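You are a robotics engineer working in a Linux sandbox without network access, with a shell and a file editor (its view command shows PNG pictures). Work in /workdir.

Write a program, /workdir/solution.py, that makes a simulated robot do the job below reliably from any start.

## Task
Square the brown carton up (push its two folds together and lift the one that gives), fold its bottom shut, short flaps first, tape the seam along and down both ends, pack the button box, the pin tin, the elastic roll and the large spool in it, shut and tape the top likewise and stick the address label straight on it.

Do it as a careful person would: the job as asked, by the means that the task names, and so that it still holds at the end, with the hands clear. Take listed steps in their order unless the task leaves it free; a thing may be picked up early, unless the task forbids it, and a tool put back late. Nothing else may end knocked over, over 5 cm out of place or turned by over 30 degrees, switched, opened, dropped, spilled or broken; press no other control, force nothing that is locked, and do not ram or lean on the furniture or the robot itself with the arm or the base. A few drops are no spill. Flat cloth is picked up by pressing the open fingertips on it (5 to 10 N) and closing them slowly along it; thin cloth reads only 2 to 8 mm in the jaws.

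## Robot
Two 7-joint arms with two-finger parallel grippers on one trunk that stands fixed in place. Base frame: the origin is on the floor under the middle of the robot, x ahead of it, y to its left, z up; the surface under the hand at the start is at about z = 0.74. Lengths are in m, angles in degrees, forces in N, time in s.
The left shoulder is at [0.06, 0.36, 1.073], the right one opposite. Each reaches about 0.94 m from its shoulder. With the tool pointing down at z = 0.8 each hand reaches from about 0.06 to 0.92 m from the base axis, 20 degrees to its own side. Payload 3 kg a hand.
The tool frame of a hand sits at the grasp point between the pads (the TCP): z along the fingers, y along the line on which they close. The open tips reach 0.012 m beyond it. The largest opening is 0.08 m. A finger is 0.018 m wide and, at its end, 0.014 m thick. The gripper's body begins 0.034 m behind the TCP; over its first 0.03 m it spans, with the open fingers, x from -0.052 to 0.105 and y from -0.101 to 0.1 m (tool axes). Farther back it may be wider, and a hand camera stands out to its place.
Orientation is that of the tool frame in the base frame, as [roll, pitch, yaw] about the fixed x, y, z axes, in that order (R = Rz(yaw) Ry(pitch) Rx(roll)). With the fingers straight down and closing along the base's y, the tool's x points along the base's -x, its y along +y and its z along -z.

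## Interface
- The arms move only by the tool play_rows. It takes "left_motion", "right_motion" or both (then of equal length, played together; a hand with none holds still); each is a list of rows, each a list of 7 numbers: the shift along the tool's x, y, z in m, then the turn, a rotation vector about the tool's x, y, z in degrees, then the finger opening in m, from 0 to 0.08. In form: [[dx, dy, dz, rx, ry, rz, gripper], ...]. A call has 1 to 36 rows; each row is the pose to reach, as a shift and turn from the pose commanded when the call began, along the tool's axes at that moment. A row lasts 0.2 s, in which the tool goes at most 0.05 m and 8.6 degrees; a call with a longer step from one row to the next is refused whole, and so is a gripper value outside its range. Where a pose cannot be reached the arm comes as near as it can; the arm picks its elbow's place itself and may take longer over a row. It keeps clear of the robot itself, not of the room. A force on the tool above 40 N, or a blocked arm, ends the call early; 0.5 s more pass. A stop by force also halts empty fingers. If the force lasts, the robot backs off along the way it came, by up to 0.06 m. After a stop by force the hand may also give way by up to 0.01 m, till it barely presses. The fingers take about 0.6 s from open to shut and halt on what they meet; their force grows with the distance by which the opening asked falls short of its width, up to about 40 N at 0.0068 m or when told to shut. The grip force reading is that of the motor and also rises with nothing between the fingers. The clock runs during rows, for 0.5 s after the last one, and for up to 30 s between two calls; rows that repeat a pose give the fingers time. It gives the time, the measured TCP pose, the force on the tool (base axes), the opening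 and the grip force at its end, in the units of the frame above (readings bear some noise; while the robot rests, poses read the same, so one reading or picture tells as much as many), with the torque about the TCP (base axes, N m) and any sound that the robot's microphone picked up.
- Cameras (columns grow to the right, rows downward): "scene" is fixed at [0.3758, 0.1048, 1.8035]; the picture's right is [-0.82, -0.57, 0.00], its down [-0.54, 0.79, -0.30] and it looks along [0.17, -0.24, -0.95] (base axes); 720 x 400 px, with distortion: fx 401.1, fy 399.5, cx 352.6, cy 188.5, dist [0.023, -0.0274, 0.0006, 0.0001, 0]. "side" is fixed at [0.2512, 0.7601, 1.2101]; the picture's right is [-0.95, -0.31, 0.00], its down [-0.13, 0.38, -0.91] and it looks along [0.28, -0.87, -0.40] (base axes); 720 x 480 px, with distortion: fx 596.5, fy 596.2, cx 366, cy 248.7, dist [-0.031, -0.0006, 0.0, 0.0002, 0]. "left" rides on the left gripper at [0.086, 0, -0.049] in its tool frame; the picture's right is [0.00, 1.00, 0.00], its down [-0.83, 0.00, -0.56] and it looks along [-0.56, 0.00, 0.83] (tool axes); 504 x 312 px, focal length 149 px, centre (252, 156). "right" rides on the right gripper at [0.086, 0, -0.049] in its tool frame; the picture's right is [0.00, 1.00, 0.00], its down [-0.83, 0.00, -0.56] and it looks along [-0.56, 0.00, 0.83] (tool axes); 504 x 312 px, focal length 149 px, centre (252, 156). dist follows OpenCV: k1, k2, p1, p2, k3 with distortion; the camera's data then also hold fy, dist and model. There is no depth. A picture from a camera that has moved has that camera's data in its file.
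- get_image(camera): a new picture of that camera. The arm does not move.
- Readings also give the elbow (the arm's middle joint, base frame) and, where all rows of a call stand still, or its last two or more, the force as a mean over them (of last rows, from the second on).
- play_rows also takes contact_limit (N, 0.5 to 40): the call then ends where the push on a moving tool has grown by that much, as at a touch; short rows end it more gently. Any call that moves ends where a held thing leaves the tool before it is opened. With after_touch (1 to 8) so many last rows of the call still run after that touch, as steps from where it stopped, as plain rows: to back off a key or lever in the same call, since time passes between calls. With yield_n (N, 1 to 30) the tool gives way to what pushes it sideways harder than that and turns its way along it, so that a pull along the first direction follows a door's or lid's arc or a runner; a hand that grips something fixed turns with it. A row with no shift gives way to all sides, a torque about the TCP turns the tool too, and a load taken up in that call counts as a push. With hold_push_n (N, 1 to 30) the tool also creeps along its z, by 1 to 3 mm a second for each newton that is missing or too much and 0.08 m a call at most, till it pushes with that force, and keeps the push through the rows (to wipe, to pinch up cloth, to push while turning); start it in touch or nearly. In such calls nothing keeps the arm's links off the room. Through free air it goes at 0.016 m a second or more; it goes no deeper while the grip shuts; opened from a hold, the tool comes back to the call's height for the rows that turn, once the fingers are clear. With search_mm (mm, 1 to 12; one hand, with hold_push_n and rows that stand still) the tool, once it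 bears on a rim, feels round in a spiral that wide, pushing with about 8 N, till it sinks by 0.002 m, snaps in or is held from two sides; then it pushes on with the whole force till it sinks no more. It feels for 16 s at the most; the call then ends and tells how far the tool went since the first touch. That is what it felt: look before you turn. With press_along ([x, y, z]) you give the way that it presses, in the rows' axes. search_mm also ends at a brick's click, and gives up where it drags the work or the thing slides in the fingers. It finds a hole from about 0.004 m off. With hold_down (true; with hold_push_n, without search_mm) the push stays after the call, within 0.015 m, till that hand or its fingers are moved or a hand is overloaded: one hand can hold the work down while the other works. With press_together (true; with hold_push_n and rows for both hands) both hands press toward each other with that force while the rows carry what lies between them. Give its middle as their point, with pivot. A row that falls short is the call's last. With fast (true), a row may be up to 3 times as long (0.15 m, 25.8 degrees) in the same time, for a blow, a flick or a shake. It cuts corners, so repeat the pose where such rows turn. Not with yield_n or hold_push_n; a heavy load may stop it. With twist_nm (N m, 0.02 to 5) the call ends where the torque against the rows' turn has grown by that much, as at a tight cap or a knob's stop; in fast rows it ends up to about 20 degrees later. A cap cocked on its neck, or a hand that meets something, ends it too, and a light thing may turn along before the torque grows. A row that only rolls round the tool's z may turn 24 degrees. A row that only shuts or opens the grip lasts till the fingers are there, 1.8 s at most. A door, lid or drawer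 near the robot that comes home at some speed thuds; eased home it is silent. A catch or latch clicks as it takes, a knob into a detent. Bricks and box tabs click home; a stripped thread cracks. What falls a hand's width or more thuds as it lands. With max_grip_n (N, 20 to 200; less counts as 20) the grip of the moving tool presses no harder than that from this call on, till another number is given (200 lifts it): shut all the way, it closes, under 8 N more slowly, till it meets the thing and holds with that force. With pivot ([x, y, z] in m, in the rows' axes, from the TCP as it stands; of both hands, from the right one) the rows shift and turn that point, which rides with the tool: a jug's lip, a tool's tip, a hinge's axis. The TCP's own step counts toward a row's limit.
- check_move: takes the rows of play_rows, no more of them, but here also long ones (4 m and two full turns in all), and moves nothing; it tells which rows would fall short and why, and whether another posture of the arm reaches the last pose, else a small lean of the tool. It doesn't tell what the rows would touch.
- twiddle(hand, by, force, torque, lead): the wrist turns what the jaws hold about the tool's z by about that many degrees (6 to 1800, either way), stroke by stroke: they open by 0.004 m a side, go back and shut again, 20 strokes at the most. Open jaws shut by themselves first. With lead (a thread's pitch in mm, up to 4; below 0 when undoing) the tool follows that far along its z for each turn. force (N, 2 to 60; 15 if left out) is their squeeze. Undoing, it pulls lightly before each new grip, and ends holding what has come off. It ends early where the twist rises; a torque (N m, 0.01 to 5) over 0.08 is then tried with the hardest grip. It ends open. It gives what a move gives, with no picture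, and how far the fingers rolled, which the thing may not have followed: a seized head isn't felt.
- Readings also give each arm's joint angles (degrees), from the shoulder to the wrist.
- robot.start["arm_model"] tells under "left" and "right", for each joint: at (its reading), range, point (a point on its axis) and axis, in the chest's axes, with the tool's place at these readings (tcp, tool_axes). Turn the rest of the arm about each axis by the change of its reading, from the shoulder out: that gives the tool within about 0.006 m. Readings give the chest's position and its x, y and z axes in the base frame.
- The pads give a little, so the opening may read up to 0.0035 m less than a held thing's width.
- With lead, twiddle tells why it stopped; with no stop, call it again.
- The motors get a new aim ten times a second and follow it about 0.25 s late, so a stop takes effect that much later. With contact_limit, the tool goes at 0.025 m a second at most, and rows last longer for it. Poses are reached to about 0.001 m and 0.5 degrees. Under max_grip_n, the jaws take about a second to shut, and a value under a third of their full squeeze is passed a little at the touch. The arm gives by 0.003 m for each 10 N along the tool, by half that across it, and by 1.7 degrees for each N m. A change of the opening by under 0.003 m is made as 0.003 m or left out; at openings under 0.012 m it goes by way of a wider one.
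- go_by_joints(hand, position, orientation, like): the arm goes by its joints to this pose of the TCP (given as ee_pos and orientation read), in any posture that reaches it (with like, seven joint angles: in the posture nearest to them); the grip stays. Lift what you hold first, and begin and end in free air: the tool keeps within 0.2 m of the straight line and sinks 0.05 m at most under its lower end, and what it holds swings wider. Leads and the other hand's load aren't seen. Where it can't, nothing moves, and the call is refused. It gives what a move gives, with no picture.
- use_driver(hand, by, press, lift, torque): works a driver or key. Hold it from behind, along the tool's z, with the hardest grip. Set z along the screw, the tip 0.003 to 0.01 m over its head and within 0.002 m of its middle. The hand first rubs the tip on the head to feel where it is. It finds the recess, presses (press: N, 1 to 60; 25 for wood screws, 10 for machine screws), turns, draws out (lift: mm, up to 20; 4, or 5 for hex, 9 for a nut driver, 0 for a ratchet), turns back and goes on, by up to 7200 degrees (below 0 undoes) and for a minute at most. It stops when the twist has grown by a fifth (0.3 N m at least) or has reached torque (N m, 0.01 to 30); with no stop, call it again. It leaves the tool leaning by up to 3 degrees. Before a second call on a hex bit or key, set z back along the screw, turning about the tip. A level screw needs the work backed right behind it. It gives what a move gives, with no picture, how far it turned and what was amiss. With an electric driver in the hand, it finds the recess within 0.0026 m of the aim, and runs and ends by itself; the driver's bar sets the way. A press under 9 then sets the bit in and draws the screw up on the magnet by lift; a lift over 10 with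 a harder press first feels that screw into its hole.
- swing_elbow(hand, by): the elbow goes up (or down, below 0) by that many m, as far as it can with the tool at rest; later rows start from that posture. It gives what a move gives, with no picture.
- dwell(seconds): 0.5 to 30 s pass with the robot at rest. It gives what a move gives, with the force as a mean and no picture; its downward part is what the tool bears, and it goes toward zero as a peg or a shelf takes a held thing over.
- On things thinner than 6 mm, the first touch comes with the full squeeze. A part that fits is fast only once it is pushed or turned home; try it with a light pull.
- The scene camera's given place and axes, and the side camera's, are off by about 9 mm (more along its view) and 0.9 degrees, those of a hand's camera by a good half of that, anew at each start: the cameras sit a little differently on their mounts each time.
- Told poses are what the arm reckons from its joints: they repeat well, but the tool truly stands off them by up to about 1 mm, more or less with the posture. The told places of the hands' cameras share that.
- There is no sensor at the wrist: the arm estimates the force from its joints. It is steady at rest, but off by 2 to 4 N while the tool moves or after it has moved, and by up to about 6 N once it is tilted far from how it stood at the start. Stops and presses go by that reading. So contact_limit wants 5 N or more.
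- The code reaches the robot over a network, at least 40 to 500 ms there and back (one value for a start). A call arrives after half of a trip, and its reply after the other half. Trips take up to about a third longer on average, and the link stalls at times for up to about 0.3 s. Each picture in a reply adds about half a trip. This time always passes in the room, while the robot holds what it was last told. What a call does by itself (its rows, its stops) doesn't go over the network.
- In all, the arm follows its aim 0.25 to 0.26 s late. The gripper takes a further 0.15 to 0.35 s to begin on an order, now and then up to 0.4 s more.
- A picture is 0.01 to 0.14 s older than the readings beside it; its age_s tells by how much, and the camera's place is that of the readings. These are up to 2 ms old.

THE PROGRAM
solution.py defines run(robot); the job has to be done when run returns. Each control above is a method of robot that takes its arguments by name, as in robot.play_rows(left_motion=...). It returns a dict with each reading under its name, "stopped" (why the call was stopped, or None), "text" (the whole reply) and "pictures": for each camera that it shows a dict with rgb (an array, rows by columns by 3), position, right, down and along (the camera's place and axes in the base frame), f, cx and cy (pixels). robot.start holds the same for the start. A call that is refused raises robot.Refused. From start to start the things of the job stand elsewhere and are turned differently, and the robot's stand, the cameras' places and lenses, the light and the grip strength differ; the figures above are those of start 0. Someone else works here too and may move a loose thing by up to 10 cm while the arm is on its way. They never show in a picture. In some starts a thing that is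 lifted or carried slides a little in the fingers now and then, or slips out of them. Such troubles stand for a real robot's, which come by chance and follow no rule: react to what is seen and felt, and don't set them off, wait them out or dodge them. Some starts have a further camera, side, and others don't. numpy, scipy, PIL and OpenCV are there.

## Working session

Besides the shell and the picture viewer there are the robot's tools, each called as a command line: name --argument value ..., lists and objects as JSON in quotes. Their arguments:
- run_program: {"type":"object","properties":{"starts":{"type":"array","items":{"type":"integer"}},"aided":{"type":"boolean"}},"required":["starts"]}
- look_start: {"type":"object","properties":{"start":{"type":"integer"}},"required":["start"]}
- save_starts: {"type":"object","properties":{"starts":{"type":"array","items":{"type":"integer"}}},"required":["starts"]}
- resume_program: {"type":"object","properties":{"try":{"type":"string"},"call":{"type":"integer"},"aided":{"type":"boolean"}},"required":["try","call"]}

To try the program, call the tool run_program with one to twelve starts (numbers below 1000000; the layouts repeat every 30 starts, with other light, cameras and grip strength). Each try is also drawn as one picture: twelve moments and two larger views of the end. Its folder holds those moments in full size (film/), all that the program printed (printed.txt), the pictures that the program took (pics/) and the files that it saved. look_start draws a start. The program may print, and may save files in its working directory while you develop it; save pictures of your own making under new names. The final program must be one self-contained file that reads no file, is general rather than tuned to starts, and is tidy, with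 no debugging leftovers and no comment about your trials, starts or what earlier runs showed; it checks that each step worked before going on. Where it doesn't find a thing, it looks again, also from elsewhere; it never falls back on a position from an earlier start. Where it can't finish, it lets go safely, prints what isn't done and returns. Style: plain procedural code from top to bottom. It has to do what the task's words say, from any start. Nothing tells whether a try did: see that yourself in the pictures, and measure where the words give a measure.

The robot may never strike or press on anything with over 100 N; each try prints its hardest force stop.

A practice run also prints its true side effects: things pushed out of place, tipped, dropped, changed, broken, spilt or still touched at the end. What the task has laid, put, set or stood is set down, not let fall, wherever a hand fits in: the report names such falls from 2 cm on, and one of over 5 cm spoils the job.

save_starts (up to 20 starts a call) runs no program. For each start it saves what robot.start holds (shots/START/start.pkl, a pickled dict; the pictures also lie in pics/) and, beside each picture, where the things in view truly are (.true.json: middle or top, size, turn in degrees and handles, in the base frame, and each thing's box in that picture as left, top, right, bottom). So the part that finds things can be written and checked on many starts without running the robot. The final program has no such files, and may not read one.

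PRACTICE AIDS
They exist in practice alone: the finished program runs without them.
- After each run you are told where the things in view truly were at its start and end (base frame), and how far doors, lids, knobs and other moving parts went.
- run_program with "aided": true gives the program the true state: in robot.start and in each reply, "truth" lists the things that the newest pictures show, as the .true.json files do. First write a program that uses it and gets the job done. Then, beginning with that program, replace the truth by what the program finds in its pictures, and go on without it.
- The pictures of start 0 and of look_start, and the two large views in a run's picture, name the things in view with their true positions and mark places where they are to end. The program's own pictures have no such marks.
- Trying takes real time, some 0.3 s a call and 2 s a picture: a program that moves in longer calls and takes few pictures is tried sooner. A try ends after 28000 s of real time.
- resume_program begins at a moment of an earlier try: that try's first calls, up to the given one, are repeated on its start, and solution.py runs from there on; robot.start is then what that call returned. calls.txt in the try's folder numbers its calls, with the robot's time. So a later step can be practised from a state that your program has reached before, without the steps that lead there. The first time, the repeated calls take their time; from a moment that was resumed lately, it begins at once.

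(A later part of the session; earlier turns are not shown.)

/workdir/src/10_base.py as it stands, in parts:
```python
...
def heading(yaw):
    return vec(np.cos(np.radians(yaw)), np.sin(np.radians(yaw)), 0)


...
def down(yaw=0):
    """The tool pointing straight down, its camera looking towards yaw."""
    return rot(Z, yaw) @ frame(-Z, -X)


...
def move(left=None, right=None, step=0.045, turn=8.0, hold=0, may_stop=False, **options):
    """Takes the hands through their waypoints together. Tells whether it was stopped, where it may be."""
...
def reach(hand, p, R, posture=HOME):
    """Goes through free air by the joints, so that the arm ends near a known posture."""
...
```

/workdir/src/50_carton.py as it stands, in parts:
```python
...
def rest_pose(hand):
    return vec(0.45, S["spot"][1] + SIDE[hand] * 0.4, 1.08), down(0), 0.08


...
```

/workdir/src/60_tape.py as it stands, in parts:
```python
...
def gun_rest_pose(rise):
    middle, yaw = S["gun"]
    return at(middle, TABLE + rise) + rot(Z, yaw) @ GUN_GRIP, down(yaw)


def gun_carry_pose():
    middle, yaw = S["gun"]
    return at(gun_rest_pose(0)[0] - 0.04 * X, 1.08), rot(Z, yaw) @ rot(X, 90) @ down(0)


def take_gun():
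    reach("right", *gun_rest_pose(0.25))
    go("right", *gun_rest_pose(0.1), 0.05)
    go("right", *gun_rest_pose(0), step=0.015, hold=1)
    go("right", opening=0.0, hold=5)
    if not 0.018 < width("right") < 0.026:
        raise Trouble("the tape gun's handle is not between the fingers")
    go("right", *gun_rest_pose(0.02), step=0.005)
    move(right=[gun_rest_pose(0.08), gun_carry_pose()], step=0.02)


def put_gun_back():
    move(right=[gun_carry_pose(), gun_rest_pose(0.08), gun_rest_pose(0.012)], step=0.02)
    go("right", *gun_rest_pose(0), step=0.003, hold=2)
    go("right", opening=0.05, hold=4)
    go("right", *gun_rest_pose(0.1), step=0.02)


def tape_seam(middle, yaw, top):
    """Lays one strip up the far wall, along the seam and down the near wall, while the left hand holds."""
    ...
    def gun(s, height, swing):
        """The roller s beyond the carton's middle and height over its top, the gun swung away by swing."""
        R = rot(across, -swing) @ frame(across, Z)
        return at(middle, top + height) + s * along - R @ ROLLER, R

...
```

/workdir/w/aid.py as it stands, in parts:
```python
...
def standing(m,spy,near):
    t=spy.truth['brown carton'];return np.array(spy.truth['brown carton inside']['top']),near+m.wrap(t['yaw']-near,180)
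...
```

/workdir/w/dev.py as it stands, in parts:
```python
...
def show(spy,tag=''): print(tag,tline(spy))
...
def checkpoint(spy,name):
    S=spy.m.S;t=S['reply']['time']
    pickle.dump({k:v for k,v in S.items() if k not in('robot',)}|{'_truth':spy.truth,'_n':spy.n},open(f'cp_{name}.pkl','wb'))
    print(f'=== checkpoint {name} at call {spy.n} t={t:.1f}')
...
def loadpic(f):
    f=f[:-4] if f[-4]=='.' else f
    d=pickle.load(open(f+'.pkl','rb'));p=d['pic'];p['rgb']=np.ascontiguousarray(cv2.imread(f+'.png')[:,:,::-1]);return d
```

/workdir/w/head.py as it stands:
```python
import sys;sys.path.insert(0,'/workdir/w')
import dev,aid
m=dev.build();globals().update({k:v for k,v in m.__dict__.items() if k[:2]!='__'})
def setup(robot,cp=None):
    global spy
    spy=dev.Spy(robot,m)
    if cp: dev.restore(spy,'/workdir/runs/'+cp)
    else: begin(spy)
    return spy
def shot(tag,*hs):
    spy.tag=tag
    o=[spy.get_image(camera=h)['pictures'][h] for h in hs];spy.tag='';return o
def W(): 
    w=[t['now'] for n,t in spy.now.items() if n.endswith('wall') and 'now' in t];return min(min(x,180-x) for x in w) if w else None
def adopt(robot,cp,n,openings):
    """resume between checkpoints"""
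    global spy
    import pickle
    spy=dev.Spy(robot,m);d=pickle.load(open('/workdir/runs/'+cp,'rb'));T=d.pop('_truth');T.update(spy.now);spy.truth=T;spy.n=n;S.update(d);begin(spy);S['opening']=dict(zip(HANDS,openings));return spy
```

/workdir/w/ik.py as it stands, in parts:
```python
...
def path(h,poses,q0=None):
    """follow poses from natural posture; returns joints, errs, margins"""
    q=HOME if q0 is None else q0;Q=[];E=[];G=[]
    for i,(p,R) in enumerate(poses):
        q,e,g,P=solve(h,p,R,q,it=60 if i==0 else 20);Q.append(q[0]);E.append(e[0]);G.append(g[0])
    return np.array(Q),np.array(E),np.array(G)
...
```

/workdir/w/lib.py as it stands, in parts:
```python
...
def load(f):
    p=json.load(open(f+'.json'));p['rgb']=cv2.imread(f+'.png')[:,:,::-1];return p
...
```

View /workdir/start0/pics/000_scene.png

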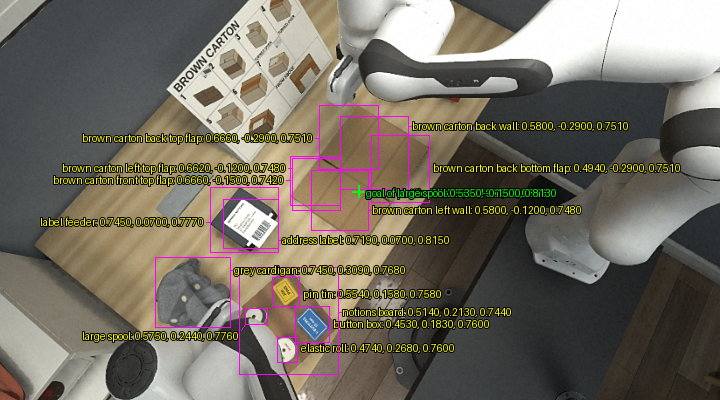

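```bash
cd /workdir; ls runs/049_start0 runs/070_start0 runs/071_start0 shots/0 shots/0/pics; cat w/lib.py | head -120; cat w/mont.py; nproc; free -g; python3 -c "import cv2,scipy,numpy;print(cv2.__version__,scipy.__version__,numpy.__version__)"
```

```text
runs/049_start0:
calls.txt
film
film.png
p002_l_wide.pkl
p002_l_wide.png
p003_r_wide.pkl
p003_r_wide.png
p005_l_near.pkl
p005_l_near.png
p006_r_near.pkl
p006_r_near.png
p008_l_turned.pkl
p008_l_turned.png
p009_r_turned.pkl
p009_r_turned.png
p011_l_gun.pkl
p011_l_gun.png
p012_r_gun.pkl
p012_r_gun.png
p014_l_board.pkl
p014_l_board.png
p017_l_label.pkl
p017_l_label.png
pics
printed.txt
solution.py

runs/070_start0:
calls.txt
cp_folded.pkl
cp_gun.pkl
film
film.png
log.txt
p225_r_held.pkl
p225_r_held.png
p226_l_held.pkl
p226_l_held.png
pics
printed.txt
solution.py

runs/071_start0:
calls.txt
film
film.png
log.txt
p002_r_g.pkl
p002_r_g.png
p004_l_b.pkl
p004_l_b.png
p013_r_c.pkl
p013_r_c.png
p018_r_g.pkl
p018_r_g.png
p027_r_c.pkl
p027_r_c.png
p032_r_g.pkl
p032_r_g.png
p041_r_c.pkl
p041_r_c.png
p046_r_g.pkl
p046_r_g.png
p054_l_c.pkl
p054_l_c.png
p064_l_c.pkl
p064_l_c.png
p074_l_c.pkl
p074_l_c.png
p084_l_c.pkl
p084_l_c.png
pics
printed.txt
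solution.py

shots/0:
pics
start.pkl

shots/0/pics:
000_left.json
000_left.png
000_left.true.json
000_right.json
000_right.png
000_right.true.json
000_scene.json
000_scene.png
000_scene.true.json
000_side.json
000_side.png
000_side.true.json
import numpy as np, json, os, sys, time, pickle, cv2
from scipy.spatial.transform import Rotation as Rot
np.set_printoptions(precision=4,suppress=True,linewidth=200)
X,Y,Z=np.eye(3)
S={'cmd':{},'g':{},'n':0}
def V(*a): return np.array(a,float)
def unit(v): v=np.array(v,float); return v/np.linalg.norm(v)
def rot(ax,deg): return Rot.from_rotvec(unit(ax)*np.radians(deg)).as_matrix()
def frame(z,x):
    z=unit(z);x=np.array(x,float);x=unit(x-z*(x@z))
    return np.c_[x,np.cross(z,x),z]
def down(yaw=0): return rot(Z,yaw)@frame(-Z,-X)
def meas(h):
    r=S['r']; return np.array(r[h+'_ee_pos']), Rot.from_euler('xyz',r[h+'_orientation'],degrees=True).as_matrix()
def force(h): return np.array(S['r'][h+'_force'])
def width(h): return S['r'][h+'_width']
def init(robot):
    S['robot']=robot;S['r']=robot.start
    if 'left_ee_pos' not in S['r']: S['r']=robot.dwell(seconds=0.5)
    for h in('left','right'):
        S['cmd'][h]=meas(h);S['g'][h]=0.08 if width(h)>0.078 else 0.0
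    import glob
    if robot.start.get('time',1)>0:
        t=S['r']['time']
        fs=[f for f in glob.glob('/workdir/w/states/*.pkl') if 0<=t-float(os.path.basename(f).split('_')[0])+0.05<40]
        best=None
        for f in fs:
            d=pickle.load(open(f,'rb'))
            e=max(np.linalg.norm(d['at'][h]-meas(h)[0]) for h in('left','right'))
            if e<0.0012 and (best is None or (d['t'],os.path.getmtime(f))>best[0]): best=((d['t'],os.path.getmtime(f)),d)
        if best: S.update(best[1]['S']);print('restored state of t=',best[0][0],'now',t)
def key(a=True): return '/workdir/w/states/%.1f_%d.pkl'%(S['r']['time'],os.getpid())
def save():
    pickle.dump({'t':S['r']['time'],'at':{h:meas(h)[0] for h in('left','right')},'S':{k:v for k,v in S.items() if k not in('robot','r')}},open(key(),'wb'))
def sync(h): S['cmd'][h]=meas(h)
def ang(A,B): return np.degrees(Rot.from_matrix(A.T@B).magnitude())
def lerp(a,b,t):
    return (a[0]+(b[0]-a[0])*t, a[1]@Rot.from_rotvec(Rot.from_matrix(a[1].T@b[1]).as_rotvec()*t).as_matrix())
def move(left=None,right=None,v=0.04,w=8.0,hold=0,quiet=False,**kw):
    """each: list of (p,R[,g]) ; None entries keep."""
    paths={h:(p if isinstance(p,list) else [p]) for h,p in(('left',left),('right',right)) if p is not None}
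    n=max(len(p) for p in paths.values())
    cur={h:S['cmd'][h] for h in paths}; g={h:S['g'][h] for h in paths}
    rows={h:[] for h in paths}
    for i in range(n):
        nxt={};k=1
        for h,p in paths.items():
            q=p[min(i,len(p)-1)]
            nxt[h]=(cur[h][0] if q[0] is None else np.array(q[0],float),cur[h][1] if q[1] is None else q[1])
            if len(q)>2: g[h]=q[2]
            k=max(k,int(np.ceil(np.linalg.norm(nxt[h][0]-cur[h][0])/v-1e-6)),int(np.ceil(ang(cur[h][1],nxt[h][1])/w-1e-6)))
        for h in paths:
            rows[h]+=[lerp(cur[h],nxt[h],j/k)+(g[h],) for j in range(1,k+1)]
        cur=nxt
    for h in paths: rows[h]+=[rows[h][-1]]*hold
    N=len(next(iter(rows.values())));i=0
    while i<N:
        j=i+1
        while j<N and j-i<36 and all(ang(S['cmd'][h][1],rows[h][j][1])<170 for h in paths): j+=1
        a={}
        for h in paths:
            p0,R0=S['cmd'][h]
            a[h+'_motion']=[[float(x) for x in list(R0.T@(p-p0))+list(np.degrees(Rot.from_matrix(R0.T@R).as_rotvec()))+[gg]] for p,R,gg in rows[h][i:j]]
        r=S['r']=S['robot'].play_rows(**a,**kw)
        for h in paths:
            S['cmd'][h]=rows[h][j-1][:2];S['g'][h]=rows[h][j-1][2]
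            e=np.linalg.norm(meas(h)[0]-S['cmd'][h][0]);ea=ang(meas(h)[1],S['cmd'][h][1])
            if r['stopped'] or 'hold_push_n' in kw or 'yield_n' in kw or e>0.012 or ea>6: sync(h)
            if not quiet: print(f"t={r['time']:.1f} {h[0].upper()} p={meas(h)[0]} err={e*1000:.1f}mm/{ea:.1f} F={force(h)} w={width(h)} j={np.round(r[h+'_joint angles']).astype(int)}")
        ex=[l for l in r['text'].split('\n') if not l.startswith(('stops so far','time','left_','right_','chest','left joints','right joints'))]
        if r['stopped'] or (ex and not (quiet and len(ex)==1 and ex[0].startswith('heard'))): print('   !!',' | '.join(ex)[:260])
        save()
        if r['stopped']: return r
        i=j
    return r
def grip(h,g,hold=3,**kw): return move(**{h:(None,None,g)},hold=hold,**kw)
def rel(h,d,**kw): return move(**{h:(S['cmd'][h][0]+np.array(d,float),None)},**kw)
def go(h,p,R=None,g=None,**kw): return move(**{h:(p,R) if g is None else (p,R,g)},**kw)
def joints(h,p,R,like=None):
    kw={} if like is None else {'like':[float(x) for x in like]}
    r=S['r']=S['robot'].go_by_joints(hand=h,position=[float(x) for x in p],orientation=[float(x) for x in Rot.from_matrix(R).as_euler('xyz',degrees=True)],**kw)
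    sync(h);print(f"t={r['time']:.1f} {h[0].upper()} byjoints p={meas(h)[0]} j={np.round(r[h+'_joint angles']).astype(int)}",r['stopped'])
    save();return r
def dwell(s):
    S['r']=S['robot'].dwell(seconds=s); return S['r']
def pic(cam,name=None):
    r=S['robot'].get_image(camera=cam);p=r['pictures'][cam]
    if 'truth' in r: S['r']['truth']=r['truth']
    if name:
        cv2.imwrite(name+'.png',p['rgb'][:,:,::-1]);pickle.dump((p,r.get('truth')),open(name+'.pkl','wb'))
    return p
def truth(): return {t['name']:t for t in S['r'].get('truth',[])}
def show(tag='',full=False):
    T=truth();o=[]
    for n,t in T.items():
        if n=='brown carton': o.insert(0,f"C {t['centre']} yaw {t['yaw']} tilt {t['tilt']}")
        elif 'now' in t: o.append({'wall':'W','bottom':'B','top':'T'}[n.split()[3]]+n.split()[2][0]+f"={t['now']:.0f}")
        elif 'tape gun' in n:
            if S.get('showgun'): o.append(f"gun {t['centre']} yaw {t['yaw']} tilt {t['tilt']} h {t['handles'][0]}")
        elif 'tape' in n: o.append(f"{n} {({k:v for k,v in t.items() if k not in('name','box')})}")
    print('TRUTH',tag,' '.join(o[:1]+sorted(o[1:])))
    if full: print(T)
def ray(p,uv):
    uv=np.array(uv,float).reshape(-1,1,2)
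    K=np.array([[p['f'],0,p['cx']],[0,p.get('fy',p['f']),p['cy']],[0,0,1]])
    n=cv2.undistortPoints(uv,K,np.array(p.get('dist',[0]*5),float)).reshape(-1,2)
    return n[:,:1]*np.array(p['right'])+n[:,1:]*np.array(p['down'])+np.array(p['along'])
def onz(p,uv,z):
    d=ray(p,uv);o=np.array(p['position']);return o+d*((z-o[2])/d[:,2:])
def proj(p,P):
    P=np.array(P,float);q=(P.reshape(-1,3)-np.array(p['position']))@np.array([p['right'],p['down'],p['along']]).T
    x,y=q[:,0]/q[:,2],q[:,1]/q[:,2]
    k1,k2,p1,p2,k3=p.get('dist',[0]*5);r2=np.minimum(x*x+y*y,4);s=1+k1*r2+k2*r2*r2+k3*r2**3
    u=(x*s+2*p1*x*y+p2*(r2+2*x*x))*p['f']+p['cx'];v=(y*s+p1*(r2+2*y*y)+2*p2*x*y)*p.get('fy',p['f'])+p['cy']
    u[q[:,2]<=0.005]=-1e4
    return np.c_[u,v].reshape(P.shape[:-1]+(2,))
def load(f):
    p=json.load(open(f+'.json'));p['rgb']=cv2.imread(f+'.png')[:,:,::-1];return p
def ortho(p,o,a,b,na,nb,res):
    """rows along a, cols along b"""
import sys,cv2,numpy as np
# usage: mont.py out ncols scale files...
out=sys.argv[1];nc=int(sys.argv[2]);sc=float(sys.argv[3])
ims=[]
for f in sys.argv[4:]:
    crop=None
    if '@' in f:
        f,c=f.split('@');crop=[int(v) for v in c.split(',')]
    import glob;f=glob.glob(f)[0];im=cv2.imread(f)
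    if crop: im=im[crop[1]:crop[3],crop[0]:crop[2]]
    im=cv2.resize(im,None,fx=sc,fy=sc,interpolation=cv2.INTER_CUBIC if sc>1 else cv2.INTER_AREA)
    cv2.putText(im,f.split('/')[-1][:-4],(3,14),0,0.5,(0,255,255),1)
    ims.append(im)
H=max(i.shape[0] for i in ims);W=max(i.shape[1] for i in ims)
nr=(len(ims)+nc-1)//nc
M=np.zeros((nr*H,nc*W,3),np.uint8)
for k,i in enumerate(ims): M[k//nc*H:k//nc*H+i.shape[0],k%nc*W:k%nc*W+i.shape[1]]=i
cv2.imwrite(out,M)
2
               total        used        free      shared  buff/cache   available
Mem:               3           0           3           0           0           3
Swap:              0           0           0
4.12.0 1.16.1 2.3.5
```

```bash
cd /workdir; python3 w/mont.py w/a.png 2 1.5 runs/049_start0/p017_l_label.png runs/049_start1/p017_l_label.png runs/049_start2/p017_l_label.png start0/pics/000_side.png@60,60,420,290; python3 - <<'E'
import json
for k in range(0,30,3):
    T=json.load(open(f'/workdir/shots/{k}/pics/000_scene.true.json'))
    T=T if isinstance(T,list) else T.get('truth',T)
    for t in T:
        if 'label' in t['name']: print(k,{a:b for a,b in t.items() if a!='box'})
E
```

```text
Traceback (most recent call last):
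  File "<stdin>", line 6, in <module>
TypeError: string indices must be integers, not 'str'
```

View /workdir/w/a.png

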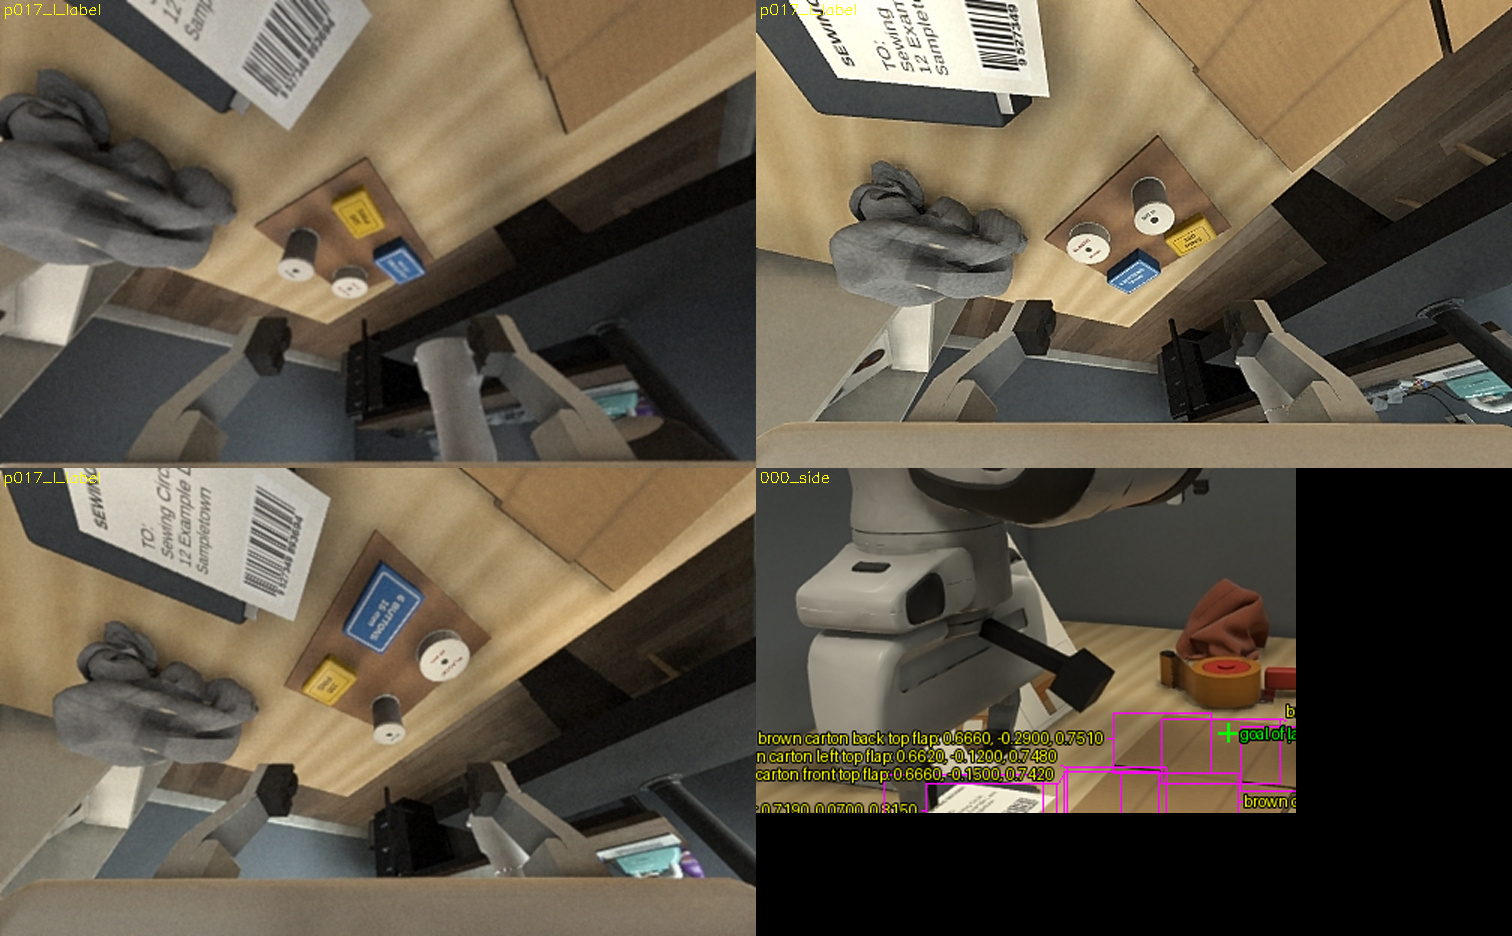

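```bash
cd /workdir; python3 - <<'E'
import json,sys,numpy as np
sys.path.insert(0,'w');import dev
T=json.load(open(f'/workdir/shots/0/pics/000_scene.true.json'));print(type(T),list(T)[:3])
T=dev.loadpic('runs/049_start0/p017_l_label')['truth']
for n,t in T.items():
    if 'label' in n: print({a:b for a,b in t.items() if a!='box'})
for k in range(30):
    T={}
    for c in('scene','left','right','side'):
        try: d=json.load(open(f'/workdir/shots/{k}/pics/000_{c}.true.json'))
        except: continue
        for t in d[[x for x in d if isinstance(d[x],list)][0]]: T[t['name']]=t
    f=lambda n:(np.round(T[n]['centre'][:2],3).tolist(),round(T[n]['yaw'])) if n in T else None
    print(k,'lab',f('address label'),'feed',f('label feeder'),'board',f('notions board'),'card',f('grey cardigan')[0] if f('grey cardigan') else None,'gun',f('red tape gun'))
E
```

```text
<class 'dict'> ['time_s', 'things']
{'name': 'address label', 'centre': [0.719, 0.07, 0.815], 'size': [0.076, 0.114, 0.0], 'yaw': -90.0, 'tilt': 0, 'foot_top_z': [0.814, 0.816]}
{'name': 'label feeder', 'centre': [0.745, 0.07, 0.777], 'size': [0.12, 0.118, 0.075], 'yaw': -90.0, 'tilt': 0, 'foot_top_z': [0.74, 0.815]}Traceback (most recent call last):
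  File "<stdin>", line 14, in <module>
  File "<stdin>", line 13, in <lambda>
KeyError: 'yaw'
```

```bash
cd /workdir; python3 - <<'E'
import json,sys,numpy as np
for k in range(30):
    T={}
    for c in('scene','left','right','side'):
        try: d=json.load(open(f'/workdir/shots/{k}/pics/000_{c}.true.json'))
        except: continue
        for t in d['things']: T[t['name']]=t
    f=lambda n:'%.2f,%.2f/%s'%(*T[n]['centre'][:2],round(T[n].get('yaw',0))) if n in T else None
    print(k,'lab',f('address label'),'fd',f('label feeder'),'brd',f('notions board'),'crd',f('grey cardigan'),'gun',f('red tape gun'),'spool',f('large spool'))
E
```

```text
0 lab 0.72,0.07/-90 fd 0.74,0.07/-90 brd 0.51,0.21/-14 crd 0.74,0.31/0 gun None spool 0.57,0.24/-14
1 lab 0.84,0.01/-64 fd None brd 0.63,0.13/-107 crd 0.84,0.26/0 gun None spool 0.65,0.07/-107
2 lab 0.84,0.11/-79 fd None brd 0.66,0.15/92 crd None gun None spool 0.62,0.20/92
3 lab 0.73,0.16/-95 fd None brd 0.52,0.25/60 crd 0.74,0.36/0 gun None spool 0.51,0.32/60
4 lab 0.80,-0.03/-103 fd 0.82,-0.03/-103 brd 0.58,0.07/68 crd 0.80,0.21/0 gun None spool 0.56,0.14/68
5 lab 0.79,-0.03/-96 fd None brd 0.57,0.07/-117 crd 0.80,0.21/0 gun None spool 0.59,0.00/-117
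6 lab 0.62,0.05/-95 fd 0.65,0.04/-95 brd 0.45,0.05/-89 crd 0.65,0.26/0 gun 0.49,-0.54/13 spool 0.49,0.00/-89
7 lab 0.83,-0.01/-104 fd None brd 0.64,0.00/-90 crd None gun None spool 0.68,-0.05/-90
8 lab 0.65,0.02/-92 fd 0.67,0.02/-92 brd 0.49,0.05/-90 crd None gun None spool 0.53,-0.00/-90
9 lab 0.83,0.02/-76 fd None brd 0.64,0.05/-90 crd None gun None spool 0.68,-0.00/-90
10 lab 0.70,0.11/-78 fd None brd 0.47,0.23/-106 crd 0.69,0.36/0 gun None spool 0.50,0.17/-106
11 lab 0.73,0.12/-62 fd None brd 0.54,0.15/-97 crd None gun 0.61,-0.45/18 spool 0.58,0.10/-97
12 lab 0.82,0.07/-90 fd None brd 0.64,0.10/-90 crd None gun 0.71,-0.52/10 spool 0.68,0.05/-90
13 lab 0.64,0.16/-90 fd None brd None crd None gun None spool 0.53,0.15/-90
14 lab 0.70,-0.02/-88 fd None brd 0.53,0.08/177 crd None gun None spool 0.47,0.04/177
15 lab 0.77,0.07/-90 fd 0.80,0.07/-90 brd 0.59,0.10/-90 crd 0.80,0.31/0 gun None spool 0.63,0.05/-90
16 lab 0.72,0.18/-95 fd None brd 0.55,0.19/168 crd 0.74,0.41/0 gun 0.63,-0.42/9 spool 0.49,0.16/168
17 lab 0.71,0.05/-108 fd None brd 0.53,0.17/-113 crd 0.74,0.31/0 gun None spool 0.55,0.11/-113
18 lab 0.80,0.12/-68 fd None brd 0.56,0.22/-179 crd None gun None spool 0.51,0.18/-179
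19 lab 0.83,0.18/-116 fd None brd 0.64,0.15/-90 crd 0.84,0.36/0 gun None spool 0.68,0.10/-90
20 lab 0.62,0.07/-90 fd 0.65,0.07/-90 brd 0.45,0.08/165 crd 0.65,0.31/0 gun None spool 0.39,0.05/165
21 lab 0.70,-0.04/-78 fd 0.72,-0.04/-78 brd 0.54,0.00/-90 crd 0.74,0.21/0 gun None spool 0.58,-0.05/-90
22 lab 0.70,0.02/-118 fd None brd 0.49,0.00/-90 crd None gun None spool 0.53,-0.05/-90
23 lab 0.67,0.02/-90 fd 0.69,0.02/-90 brd None crd None gun None spool 0.53,-0.00/-90
24 lab 0.80,0.08/-101 fd None brd 0.61,0.14/163 crd None gun None spool 0.55,0.12/163
25 lab 0.83,-0.01/-86 fd None brd 0.64,0.00/-90 crd 0.84,0.21/0 gun None spool 0.68,-0.05/-90
26 lab 0.74,0.15/-93 fd None brd 0.55,0.11/2 crd None gun 0.57,-0.49/10 spool 0.59,0.16/2
27 lab 0.74,0.07/-100 fd 0.77,0.06/-100 brd 0.54,0.05/-90 crd 0.74,0.26/0 gun None spool 0.58,-0.00/-90
28 lab 0.61,0.16/-123 fd 0.63,0.14/-123 brd 0.44,0.15/-90 crd 0.65,0.36/0 gun None spool 0.48,0.10/-90
29 lab 0.78,0.07/-85 fd None brd 0.55,0.14/-85 crd 0.80,0.26/0 gun None spool 0.60,0.09/-85
```

```bash
cd /workdir; python3 - <<'E'
import re
s=open('src/60_tape.py').read()
s=s.replace('''    middle, yaw = S["gun"]
    return at(gun_rest_pose(0)[0] - 0.04 * X, 1.08), rot(Z, yaw) @ rot(X, 90) @ down(0)
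''','''    return at(S["tape_spot"] + vec(-0.08, -0.2, 0), 1.08), rot(X, 90) @ down(0)
''')
s=s.replace("move(right=[gun_rest_pose(0.08), gun_carry_pose()], step=0.02)","move(right=[gun_rest_pose(0.1), gun_carry_pose()], step=0.02)")
s=s.replace("gun_carry_pose(), gun_rest_pose(0.08), gun_rest_pose(0.012)","gun_carry_pose(), gun_rest_pose(0.1), gun_rest_pose(0.012)")
open('src/60_tape.py','w').write(s)
E
cat > solution.py <<'E'
import sys;sys.path.insert(0,'/workdir/w')
from head import *
def run(robot):
    spy=setup(robot,'070_start0/cp_folded.pkl')
    reach('right',vec(0.5,-0.45,1.1),down(0));shot('g','right');aid.gun(m,spy)
    take_gun();shot('held','left');c,yaw=aid.standing(m,spy,0);dev.checkpoint(spy,'gun')
    tape_seam(c,yaw,0.847);dev.checkpoint(spy,'taped')
    put_gun_back();reach('right',*rest_pose('right')[:2])
    reach('left',at(c-0.1*X,1.05),down(0));shot('taped','left');dev.checkpoint(spy,'back')
    dev.show(spy)
E
```

```text
(no output)
```

resume_program --try "070_start0" --call 222 --aided true

```text
start 0: the program ran to its end; ended at 690 s after 35 calls; force stops 0; side effects: button box was let fall 4 cm into its place; pin tin was let fall 3 cm into its place; elastic roll was let fall 4 cm into its place; picture: runs/072_start0/film.png
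truly, at the start (base frame, m): brown carton middle [0.58, -0.15, 0.742], turned -90.0 degrees; button box middle [0.453, 0.183, 0.76], turned -11.0 degrees; brown carton inside top [0.535, -0.15, 0.813], turned -90.0 degrees; pin tin middle [0.554, 0.158, 0.758], turned -19.0 degrees; elastic roll middle [0.474, 0.268, 0.76], turned -14.0 degrees; large spool middle [0.575, 0.244, 0.776], turned -14.0 degrees; address label middle [0.719, 0.07, 0.815], turned -90.0 degrees; notions board middle [0.514, 0.213, 0.744], turned -14.0 degrees; grey cardigan middle [0.745, 0.309, 0.768], its own corners (two of the hem, then the upper outer ends) [[0.753, 0.383, 0.743], [0.815, 0.23, 0.743], [0.744, 0.255, 0.745], [0.688, 0.311, 0.742]], the middle of its top edge [0.802, 0.337, 0.742], 16% lying open; brown carton back top flap middle [0.666, -0.29, 0.751], turned to 0.0 degrees (shut 90.0, open 0.0); brown carton back wall middle [0.58, -0.29, 0.751], turned to 178.0 degrees (shut 90.0, open 0.0); brown carton back bottom flap middle [0.494, -0.29, 0.751], turned to 0.0 degrees (shut 90.0, open 0.0); label feeder middle [0.745, 0.07, 0.777], turned -90.0 degrees; brown carton front top flap middle [0.666, -0.15, 0.742], turned to 0.0 degrees (shut 90.0, open 0.0); brown carton left top flap middle [0.662, -0.12, 0.748], turned to 0.0 degrees (shut 90.0, open 0.0); brown carton left wall middle [0.58, -0.12, 0.748], turned to 2.0 degrees (shut 90.0, open 0.0)
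truly, at the end (base frame, m): brown carton middle [0.579, -0.13, 0.792], turned 6.0 degrees; address label middle [0.719, 0.07, 0.815], turned -90.0 degrees; brown carton left top flap middle [0.522, -0.208, 0.839], turned to 90.0 degrees (shut 90.0, open 0.0); brown carton front top flap middle [0.583, -0.166, 0.843], turned to 90.3 degrees (shut 90.0, open 0.0); brown carton back top flap middle [0.593, -0.237, 0.843], turned to 90.2 degrees (shut 90.0, open 0.0); brown carton left wall middle [0.487, -0.213, 0.792], turned to 88.7 degrees (shut 90.0, open 0.0); brown carton right top flap middle [0.654, -0.195, 0.839], turned to 90.0 degrees (shut 90.0, open 0.0); brown carton back wall middle [0.597, -0.273, 0.792], turned to 91.3 degrees (shut 90.0, open 0.0); brown carton front bottom flap middle [0.583, -0.166, 0.742], turned to 90.0 degrees (shut 90.0, open 0.0); brown carton right wall middle [0.689, -0.191, 0.792], turned to 88.7 degrees (shut 90.0, open 0.0); red tape gun middle [0.611, -0.521, 0.769], turned 10.0 degrees; orange shorts middle [0.725, -0.744, 0.782], its own corners (two of the hem, then the upper outer ends) [[0.677, -0.717, 0.741], [0.712, -0.801, 0.741], [0.763, -0.769, 0.744], [0.762, -0.719, 0.741]], the middle of its top edge [0.799, -0.725, 0.742], 19% lying open
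truly, parts that move: brown carton back top flap turns from 90 (shut) to 0 (open) degrees: 0 at the start, -12.1 to 90.4 on the way, 90.2 at the end; brown carton back wall turns from 90 (shut) to 0 (open) degrees: 178 at the start, 91.3 to 178 on the way, 91.3 at the end; brown carton back bottom flap turns from 90 (shut) to 0 (open) degrees: 0 at the start, 0 to 90 on the way, 90 at the end; brown carton front top flap turns from 90 (shut) to 0 (open) degrees: 0 at the start, -0.2 to 90.3 on the way, 90.3 at the end; brown carton left top flap turns from 90 (shut) to 0 (open) degrees: 0 at the start, 0 to 90.1 on the way, 90 at the end; brown carton left wall turns from 90 (shut) to 0 (open) degrees: 2 at the start, 2 to 88.7 on the way, 88.7 at the end; brown carton right top flap turns from 90 (shut) to 0 (open) degrees: 86.1 at the start, 86.1 to 90.1 on the way, 90 at the end; brown carton right wall turns from 90 (shut) to 0 (open) degrees: 88.7 at the start, 88.7 to 88.7 on the way, 88.7 at the end
=== checkpoint gun at call 231 t=612.6
=== checkpoint taped at call 250 t=672.2
=== checkpoint back at call 257 t=689.4
 C[0.579,-0.13,0.792] 6/90 Bf=90 Tb=90 Tf=90 Tl=90 Tr=90 Wb=91 Wl=89 Wr=89
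```

```bash
cd /workdir; cut -c1-230 runs/072_start0/log.txt | sed -n 8,32p; python3 w/mont.py w/a.png 2 1.5 runs/072_start0/p*held.png runs/072_start0/p*taped.png
```

```text
#232 t=618 tape_seam:499 R[ 0.828 -0.175 0.932] F[0 1 1] w21.8 j[-10 81 22 34 65 92 97] e1.05  C[0.574,-0.13,0.792] 6/90 Bf=90 Tb=90 Tf=90 Tl=90 Tr=90 Wb=91 Wl=89 Wr=89
#233 t=620 roll_on_wall:492 R[ 0.809 -0.178 0.932] F[7 2 0] w21.8 j[-13 72 22 52 66 89 88] e1.10 !! heard: rip, snap, rip C[0.574,-0.13,0.792] 5/90 Bf=90 Tb=90 Tf=90 Tl=90 Tr=90 Wb=91 Wl=89 Wr=89
#234 t=622 roll_on_wall:492 R[ 0.808 -0.178 0.953] F[ 8 2 -2] w22.1 j[-14 69 23 54 66 89 89] e1.12 !! heard: snap, rip C[0.574,-0.131,0.792] 5/90 Bf=90 Tb=90 Tf=90 Tl=90 Tr=90 Wb=91 Wl=89 Wr=89
#235 t=624 roll_on_wall:492 R[ 0.809 -0.178 0.98 ] F[ 6 0 -1] w22.1 j[-14 66 23 56 66 89 90] e1.13 !! heard: rip C[0.574,-0.131,0.792] 5/90 Bf=90 Tb=90 Tf=90 Tl=90 Tr=90 Wb=91 Wl=89 Wr=89
#236 t=631 tape_seam:502 R[ 0.714 -0.187 1.036] F[ 1 1 -1] w21.8 j[-25 42 28 91 70 86 53] e1.26  C[0.574,-0.131,0.792] 5/90 Bf=90 Tb=90 Tf=90 Tl=90 Tr=90 Wb=91 Wl=89 Wr=89
#237 t=635 tape_seam:504 R[ 0.591 -0.2 1.038] F[2 1 2] w21.8 j[-33 22 29 120 74 89 30] e1.34 !! heard: rip, rip C[0.574,-0.131,0.792] 5/90 Bf=90 Tb=90 Tf=90 Tl=90 Tr=90 Wb=91 Wl=89 Wr=89
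#238 t=639 tape_seam:506 L[ 0.575 -0.142 0.871] F[-2 0 4] w59.8 j[ 65 41 -29 103 109 48 55] e1.26  C[0.574,-0.131,0.792] 5/90 Bf=90 Tb=90 Tf=90 Tl=90 Tr=90 Wb=91 Wl=89 Wr=89
#239 t=640 tape_seam:508 L[ 0.577 -0.143 0.858] F[-1 0 24] w59.8 j[ 65 44 -29 102 111 49 54] e1.25  C[0.574,-0.131,0.792] 5/90 Bf=90 Tb=90 Tf=90 Tl=90 Tr=90 Wb=91 Wl=89 Wr=89
#240 t=648 tape_seam:510 R[ 0.352 -0.226 0.985] F[-1 1 5] w21.8 j[-39 -2 25 160 71 98 -34] e1.39 !! heard: rip, rip, rip, rip, rip C[0.574,-0.131,0.792] 5/90 Bf=90 Tb=90 Tf=90 Tl=90 Tr=90 Wb=91 Wl=89 Wr=89
#241 t=654 tape_seam:511 R[ 0.288 -0.233 0.884] F[1 1 0] w21.8 j[-40 17 21 163 64 85 -81] e1.35  C[0.574,-0.131,0.792] 5/90 Bf=90 Tb=90 Tf=90 Tl=90 Tr=90 Wb=91 Wl=89 Wr=89
#242 t=656 roll_on_wall:492 R[ 0.296 -0.232 0.893] F[-4 0 -2] w21.8 j[-40 15 21 163 64 86 -77] e1.36 !! heard: rip C[0.574,-0.131,0.792] 5/90 Bf=90 Tb=90 Tf=90 Tl=90 Tr=90 Wb=91 Wl=89 Wr=89
#243 t=657 roll_on_wall:492 R[ 0.296 -0.232 0.879] F[-3 1 1] w21.8 j[-39 19 20 161 64 84 -78] e1.35 !! heard: rip C[0.574,-0.131,0.792] 5/90 Bf=90 Tb=90 Tf=90 Tl=90 Tr=90 Wb=91 Wl=89 Wr=89
#244 t=658 roll_on_wall:495 R[ 0.296 -0.232 0.879] F[-8 0 1] w21.8 j[-39 19 20 161 64 84 -78] e1.35  C[0.574,-0.131,0.792] 5/90 Bf=90 Tb=90 Tf=90 Tl=90 Tr=90 Wb=91 Wl=89 Wr=89
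#245 t=660 roll_on_wall:492 R[ 0.297 -0.232 0.863] F[-6 1 1] w21.8 j[-40 23 21 160 63 82 -79] e1.33 !! heard: rip C[0.575,-0.131,0.792] 5/90 Bf=90 Tb=90 Tf=90 Tl=90 Tr=90 Wb=91 Wl=89 Wr=89
#246 t=662 roll_on_wall:492 R[ 0.297 -0.233 0.846] F[-6 0 1] w21.8 j[-40 27 20 158 62 80 -80] e1.32 !! heard: snap, rip C[0.575,-0.131,0.792] 5/90 Bf=90 Tb=90 Tf=90 Tl=90 Tr=90 Wb=91 Wl=89 Wr=89
#247 t=665 tape_seam:516 R[ 0.375 -0.223 0.945] F[0 1 0] w21.8 j[-37 9 24 155 70 92 -25] e1.37 !! heard: rip, rip C[0.579,-0.13,0.792] 6/90 Bf=90 Tb=90 Tf=90 Tl=90 Tr=90 Wb=91 Wl=89 Wr=89
#248 t=666 tape_seam:516 R[ 0.388 -0.222 0.952] F[-1 1 1] w21.8 j[-36 9 24 153 71 92 -18] e1.37 !! heard: snap C[0.579,-0.13,0.792] 6/90 Bf=90 Tb=90 Tf=90 Tl=90 Tr=90 Wb=91 Wl=89 Wr=89
#249 t=669 tape_seam:519 R[ 0.346 -0.226 1.091] F[1 2 0] w21.8 j[-38 -25 20 162 75 112 -1] e1.39  C[0.579,-0.13,0.792] 6/90 Bf=90 Tb=90 Tf=90 Tl=90 Tr=90 Wb=91 Wl=89 Wr=89
#250 t=672 tape_seam:520 L[ 0.564 -0.051 1.011] F[-1 -1 2] w59.8 j[ 72 17 -40 117 77 43 75] e1.36  C[0.579,-0.13,0.792] 6/90 Bf=90 Tb=90 Tf=90 Tl=90 Tr=90 Wb=91 Wl=89 Wr=89
#251 t=679 put_gun_back:465 R[ 0.576 -0.544 0.781] F[ 1 0 -4] w21.8 j[-24 30 4 126 -4 24 -26] e1.31  C[0.579,-0.13,0.792] 6/90 Bf=90 Tb=90 Tf=90 Tl=90 Tr=90 Wb=91 Wl=89 Wr=89
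#252 t=681 put_gun_back:466 R[ 0.576 -0.544 0.769] F[ 2 0 -4] w21.8 j[-24 32 4 126 -5 22 -26] e1.30  C[0.579,-0.13,0.792] 6/90 Bf=90 Tb=90 Tf=90 Tl=90 Tr=90 Wb=91 Wl=89 Wr=89
#253 t=683 put_gun_back:467 R[ 0.576 -0.544 0.769] F[ 1 -1 0] w50.0 j[-24 32 4 126 -5 22 -26] e1.30  C[0.579,-0.13,0.792] 6/90 Bf=90 Tb=90 Tf=90 Tl=90 Tr=90 Wb=91 Wl=89 Wr=89
#254 t=685 put_gun_back:468 R[ 0.576 -0.543 0.869] F[ 1 -1 1] w50.0 j[-25 18 5 128 -3 34 -28] e1.35  C[0.579,-0.13,0.792] 6/90 Bf=90 Tb=90 Tf=90 Tl=90 Tr=90 Wb=91 Wl=89 Wr=89
#255 t=687 reach:206 R[ 0.451 -0.63 1.08 ] F[ 0 -1 0] w50.0 j[-17 -13 -17 132 -4 61 -31] e1.40  C[0.579,-0.13,0.792] 6/90 Bf=90 Tb=90 Tf=90 Tl=90 Tr=90 Wb=91 Wl=89 Wr=89
#256 t=689 reach:206 L[ 0.481 -0.202 1.051] F[-1 0 1] w59.8 j[53 29 0 81 0 70 53] e1.31  C[0.579,-0.13,0.792] 6/90 Bf=90 Tb=90 Tf=90 Tl=90 Tr=90 Wb=91 Wl=89 Wr=89
```

View /workdir/runs/072_start0/film.png

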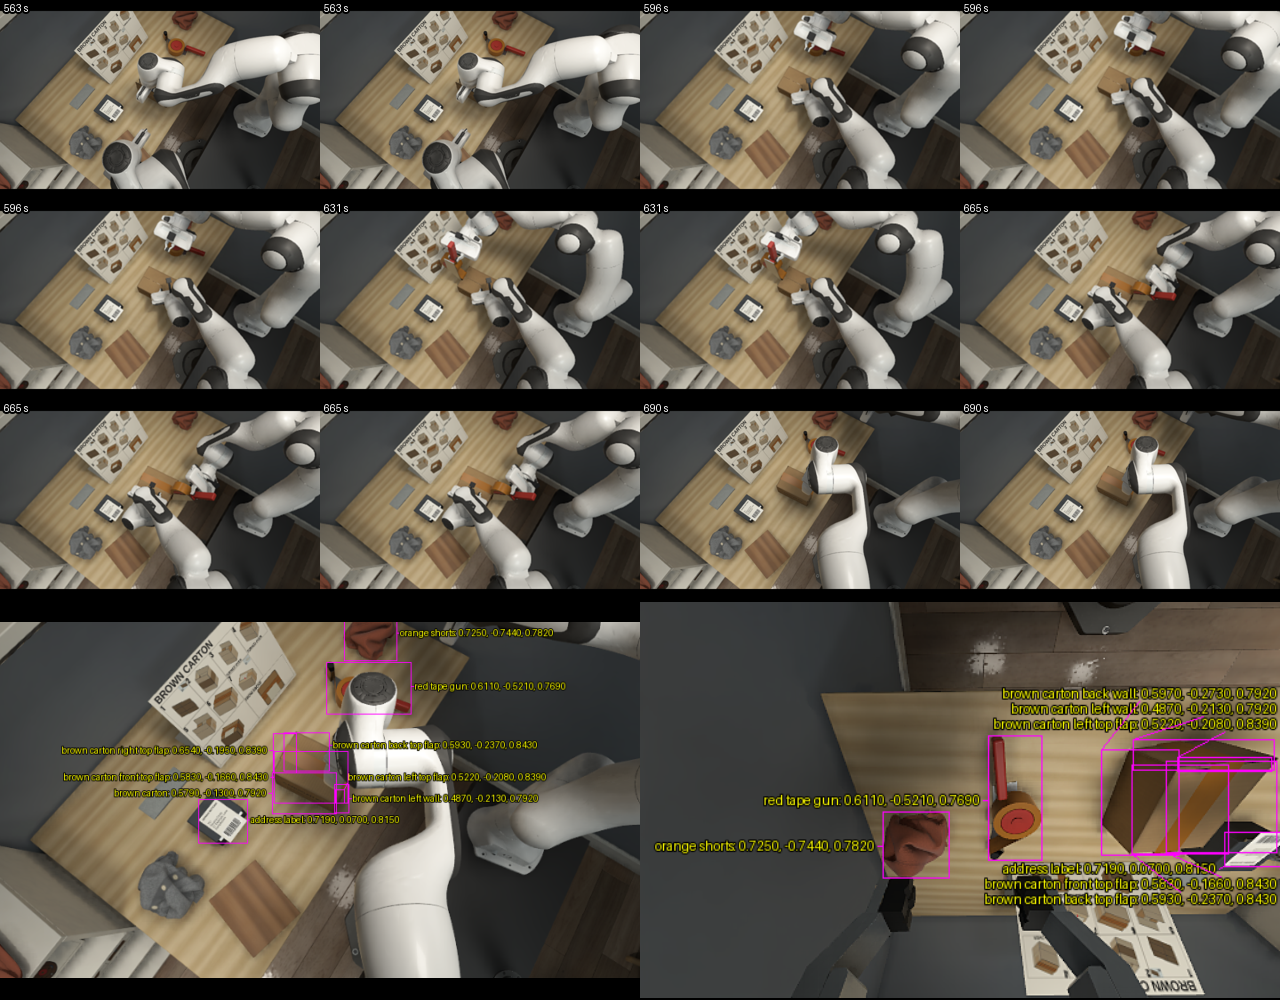

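View /workdir/w/a.png

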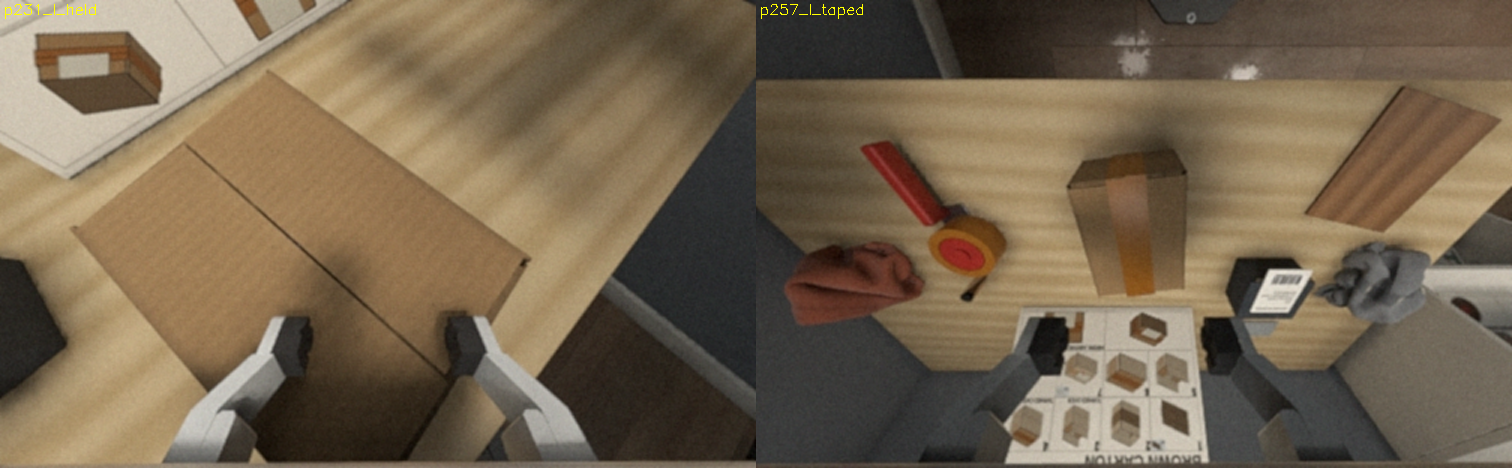

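```bash
cd /workdir; cat > solution.py <<'E'
import sys;sys.path.insert(0,'/workdir/w')
from head import *
def run(robot):
    spy=setup(robot,'072_start0/cp_back.pkl')
    c,yaw=aid.standing(m,spy,0);a=heading(yaw)
    go('left',at(c+0.13*a,0.93),down(yaw));shot('far','left')
    go('left',at(c+0.15*a,0.88),down(yaw));shot('far2','left')
    go('left',at(c,1.0),down(yaw));shot('top','left')
    go('left',at(c-0.15*a,0.93),down(yaw-170));go('left',at(c-0.15*a,0.88));shot('near','left')
    go('left',at(c-0.15*a,1.0))
E
grep -n "snap" runs/05[5-9]_start0/log.txt | cut -c1-60,150-260 | head -20
```

```text
runs/056_start0/log.txt:54:#86 t=238 tape_seam:444 R[ 0.4 -0,0.858] -171/89 Bb=90 Bf=90 Bl=90 Br=90 Tf=18 Wb=91 Wl=89 Wr=89
runs/057_start0/log.txt:26:#88 t=241 tape_seam:462 R[ 0.399 0.124,0.861] -173/90 Bb=90 Bf=90 Bl=90 Br=90 Wb=91 Wl=89 Wr=89
runs/058_start0/log.txt:15:#97 t=249 run:15 R[ 0.368 -0.21 01] -171/90 Bb=90 Bf=90 Bl=90 Br=90 Wb=91 Wl=89 Wr=89
runs/059_start0/log.txt:5:#86 t=237 st:12 R[ 0.392 -0.21 1.0-174/90 Bb=90 Bf=90 Bl=90 Br=90 Tf=2 Wb=91 Wl=89 Wr=89
```

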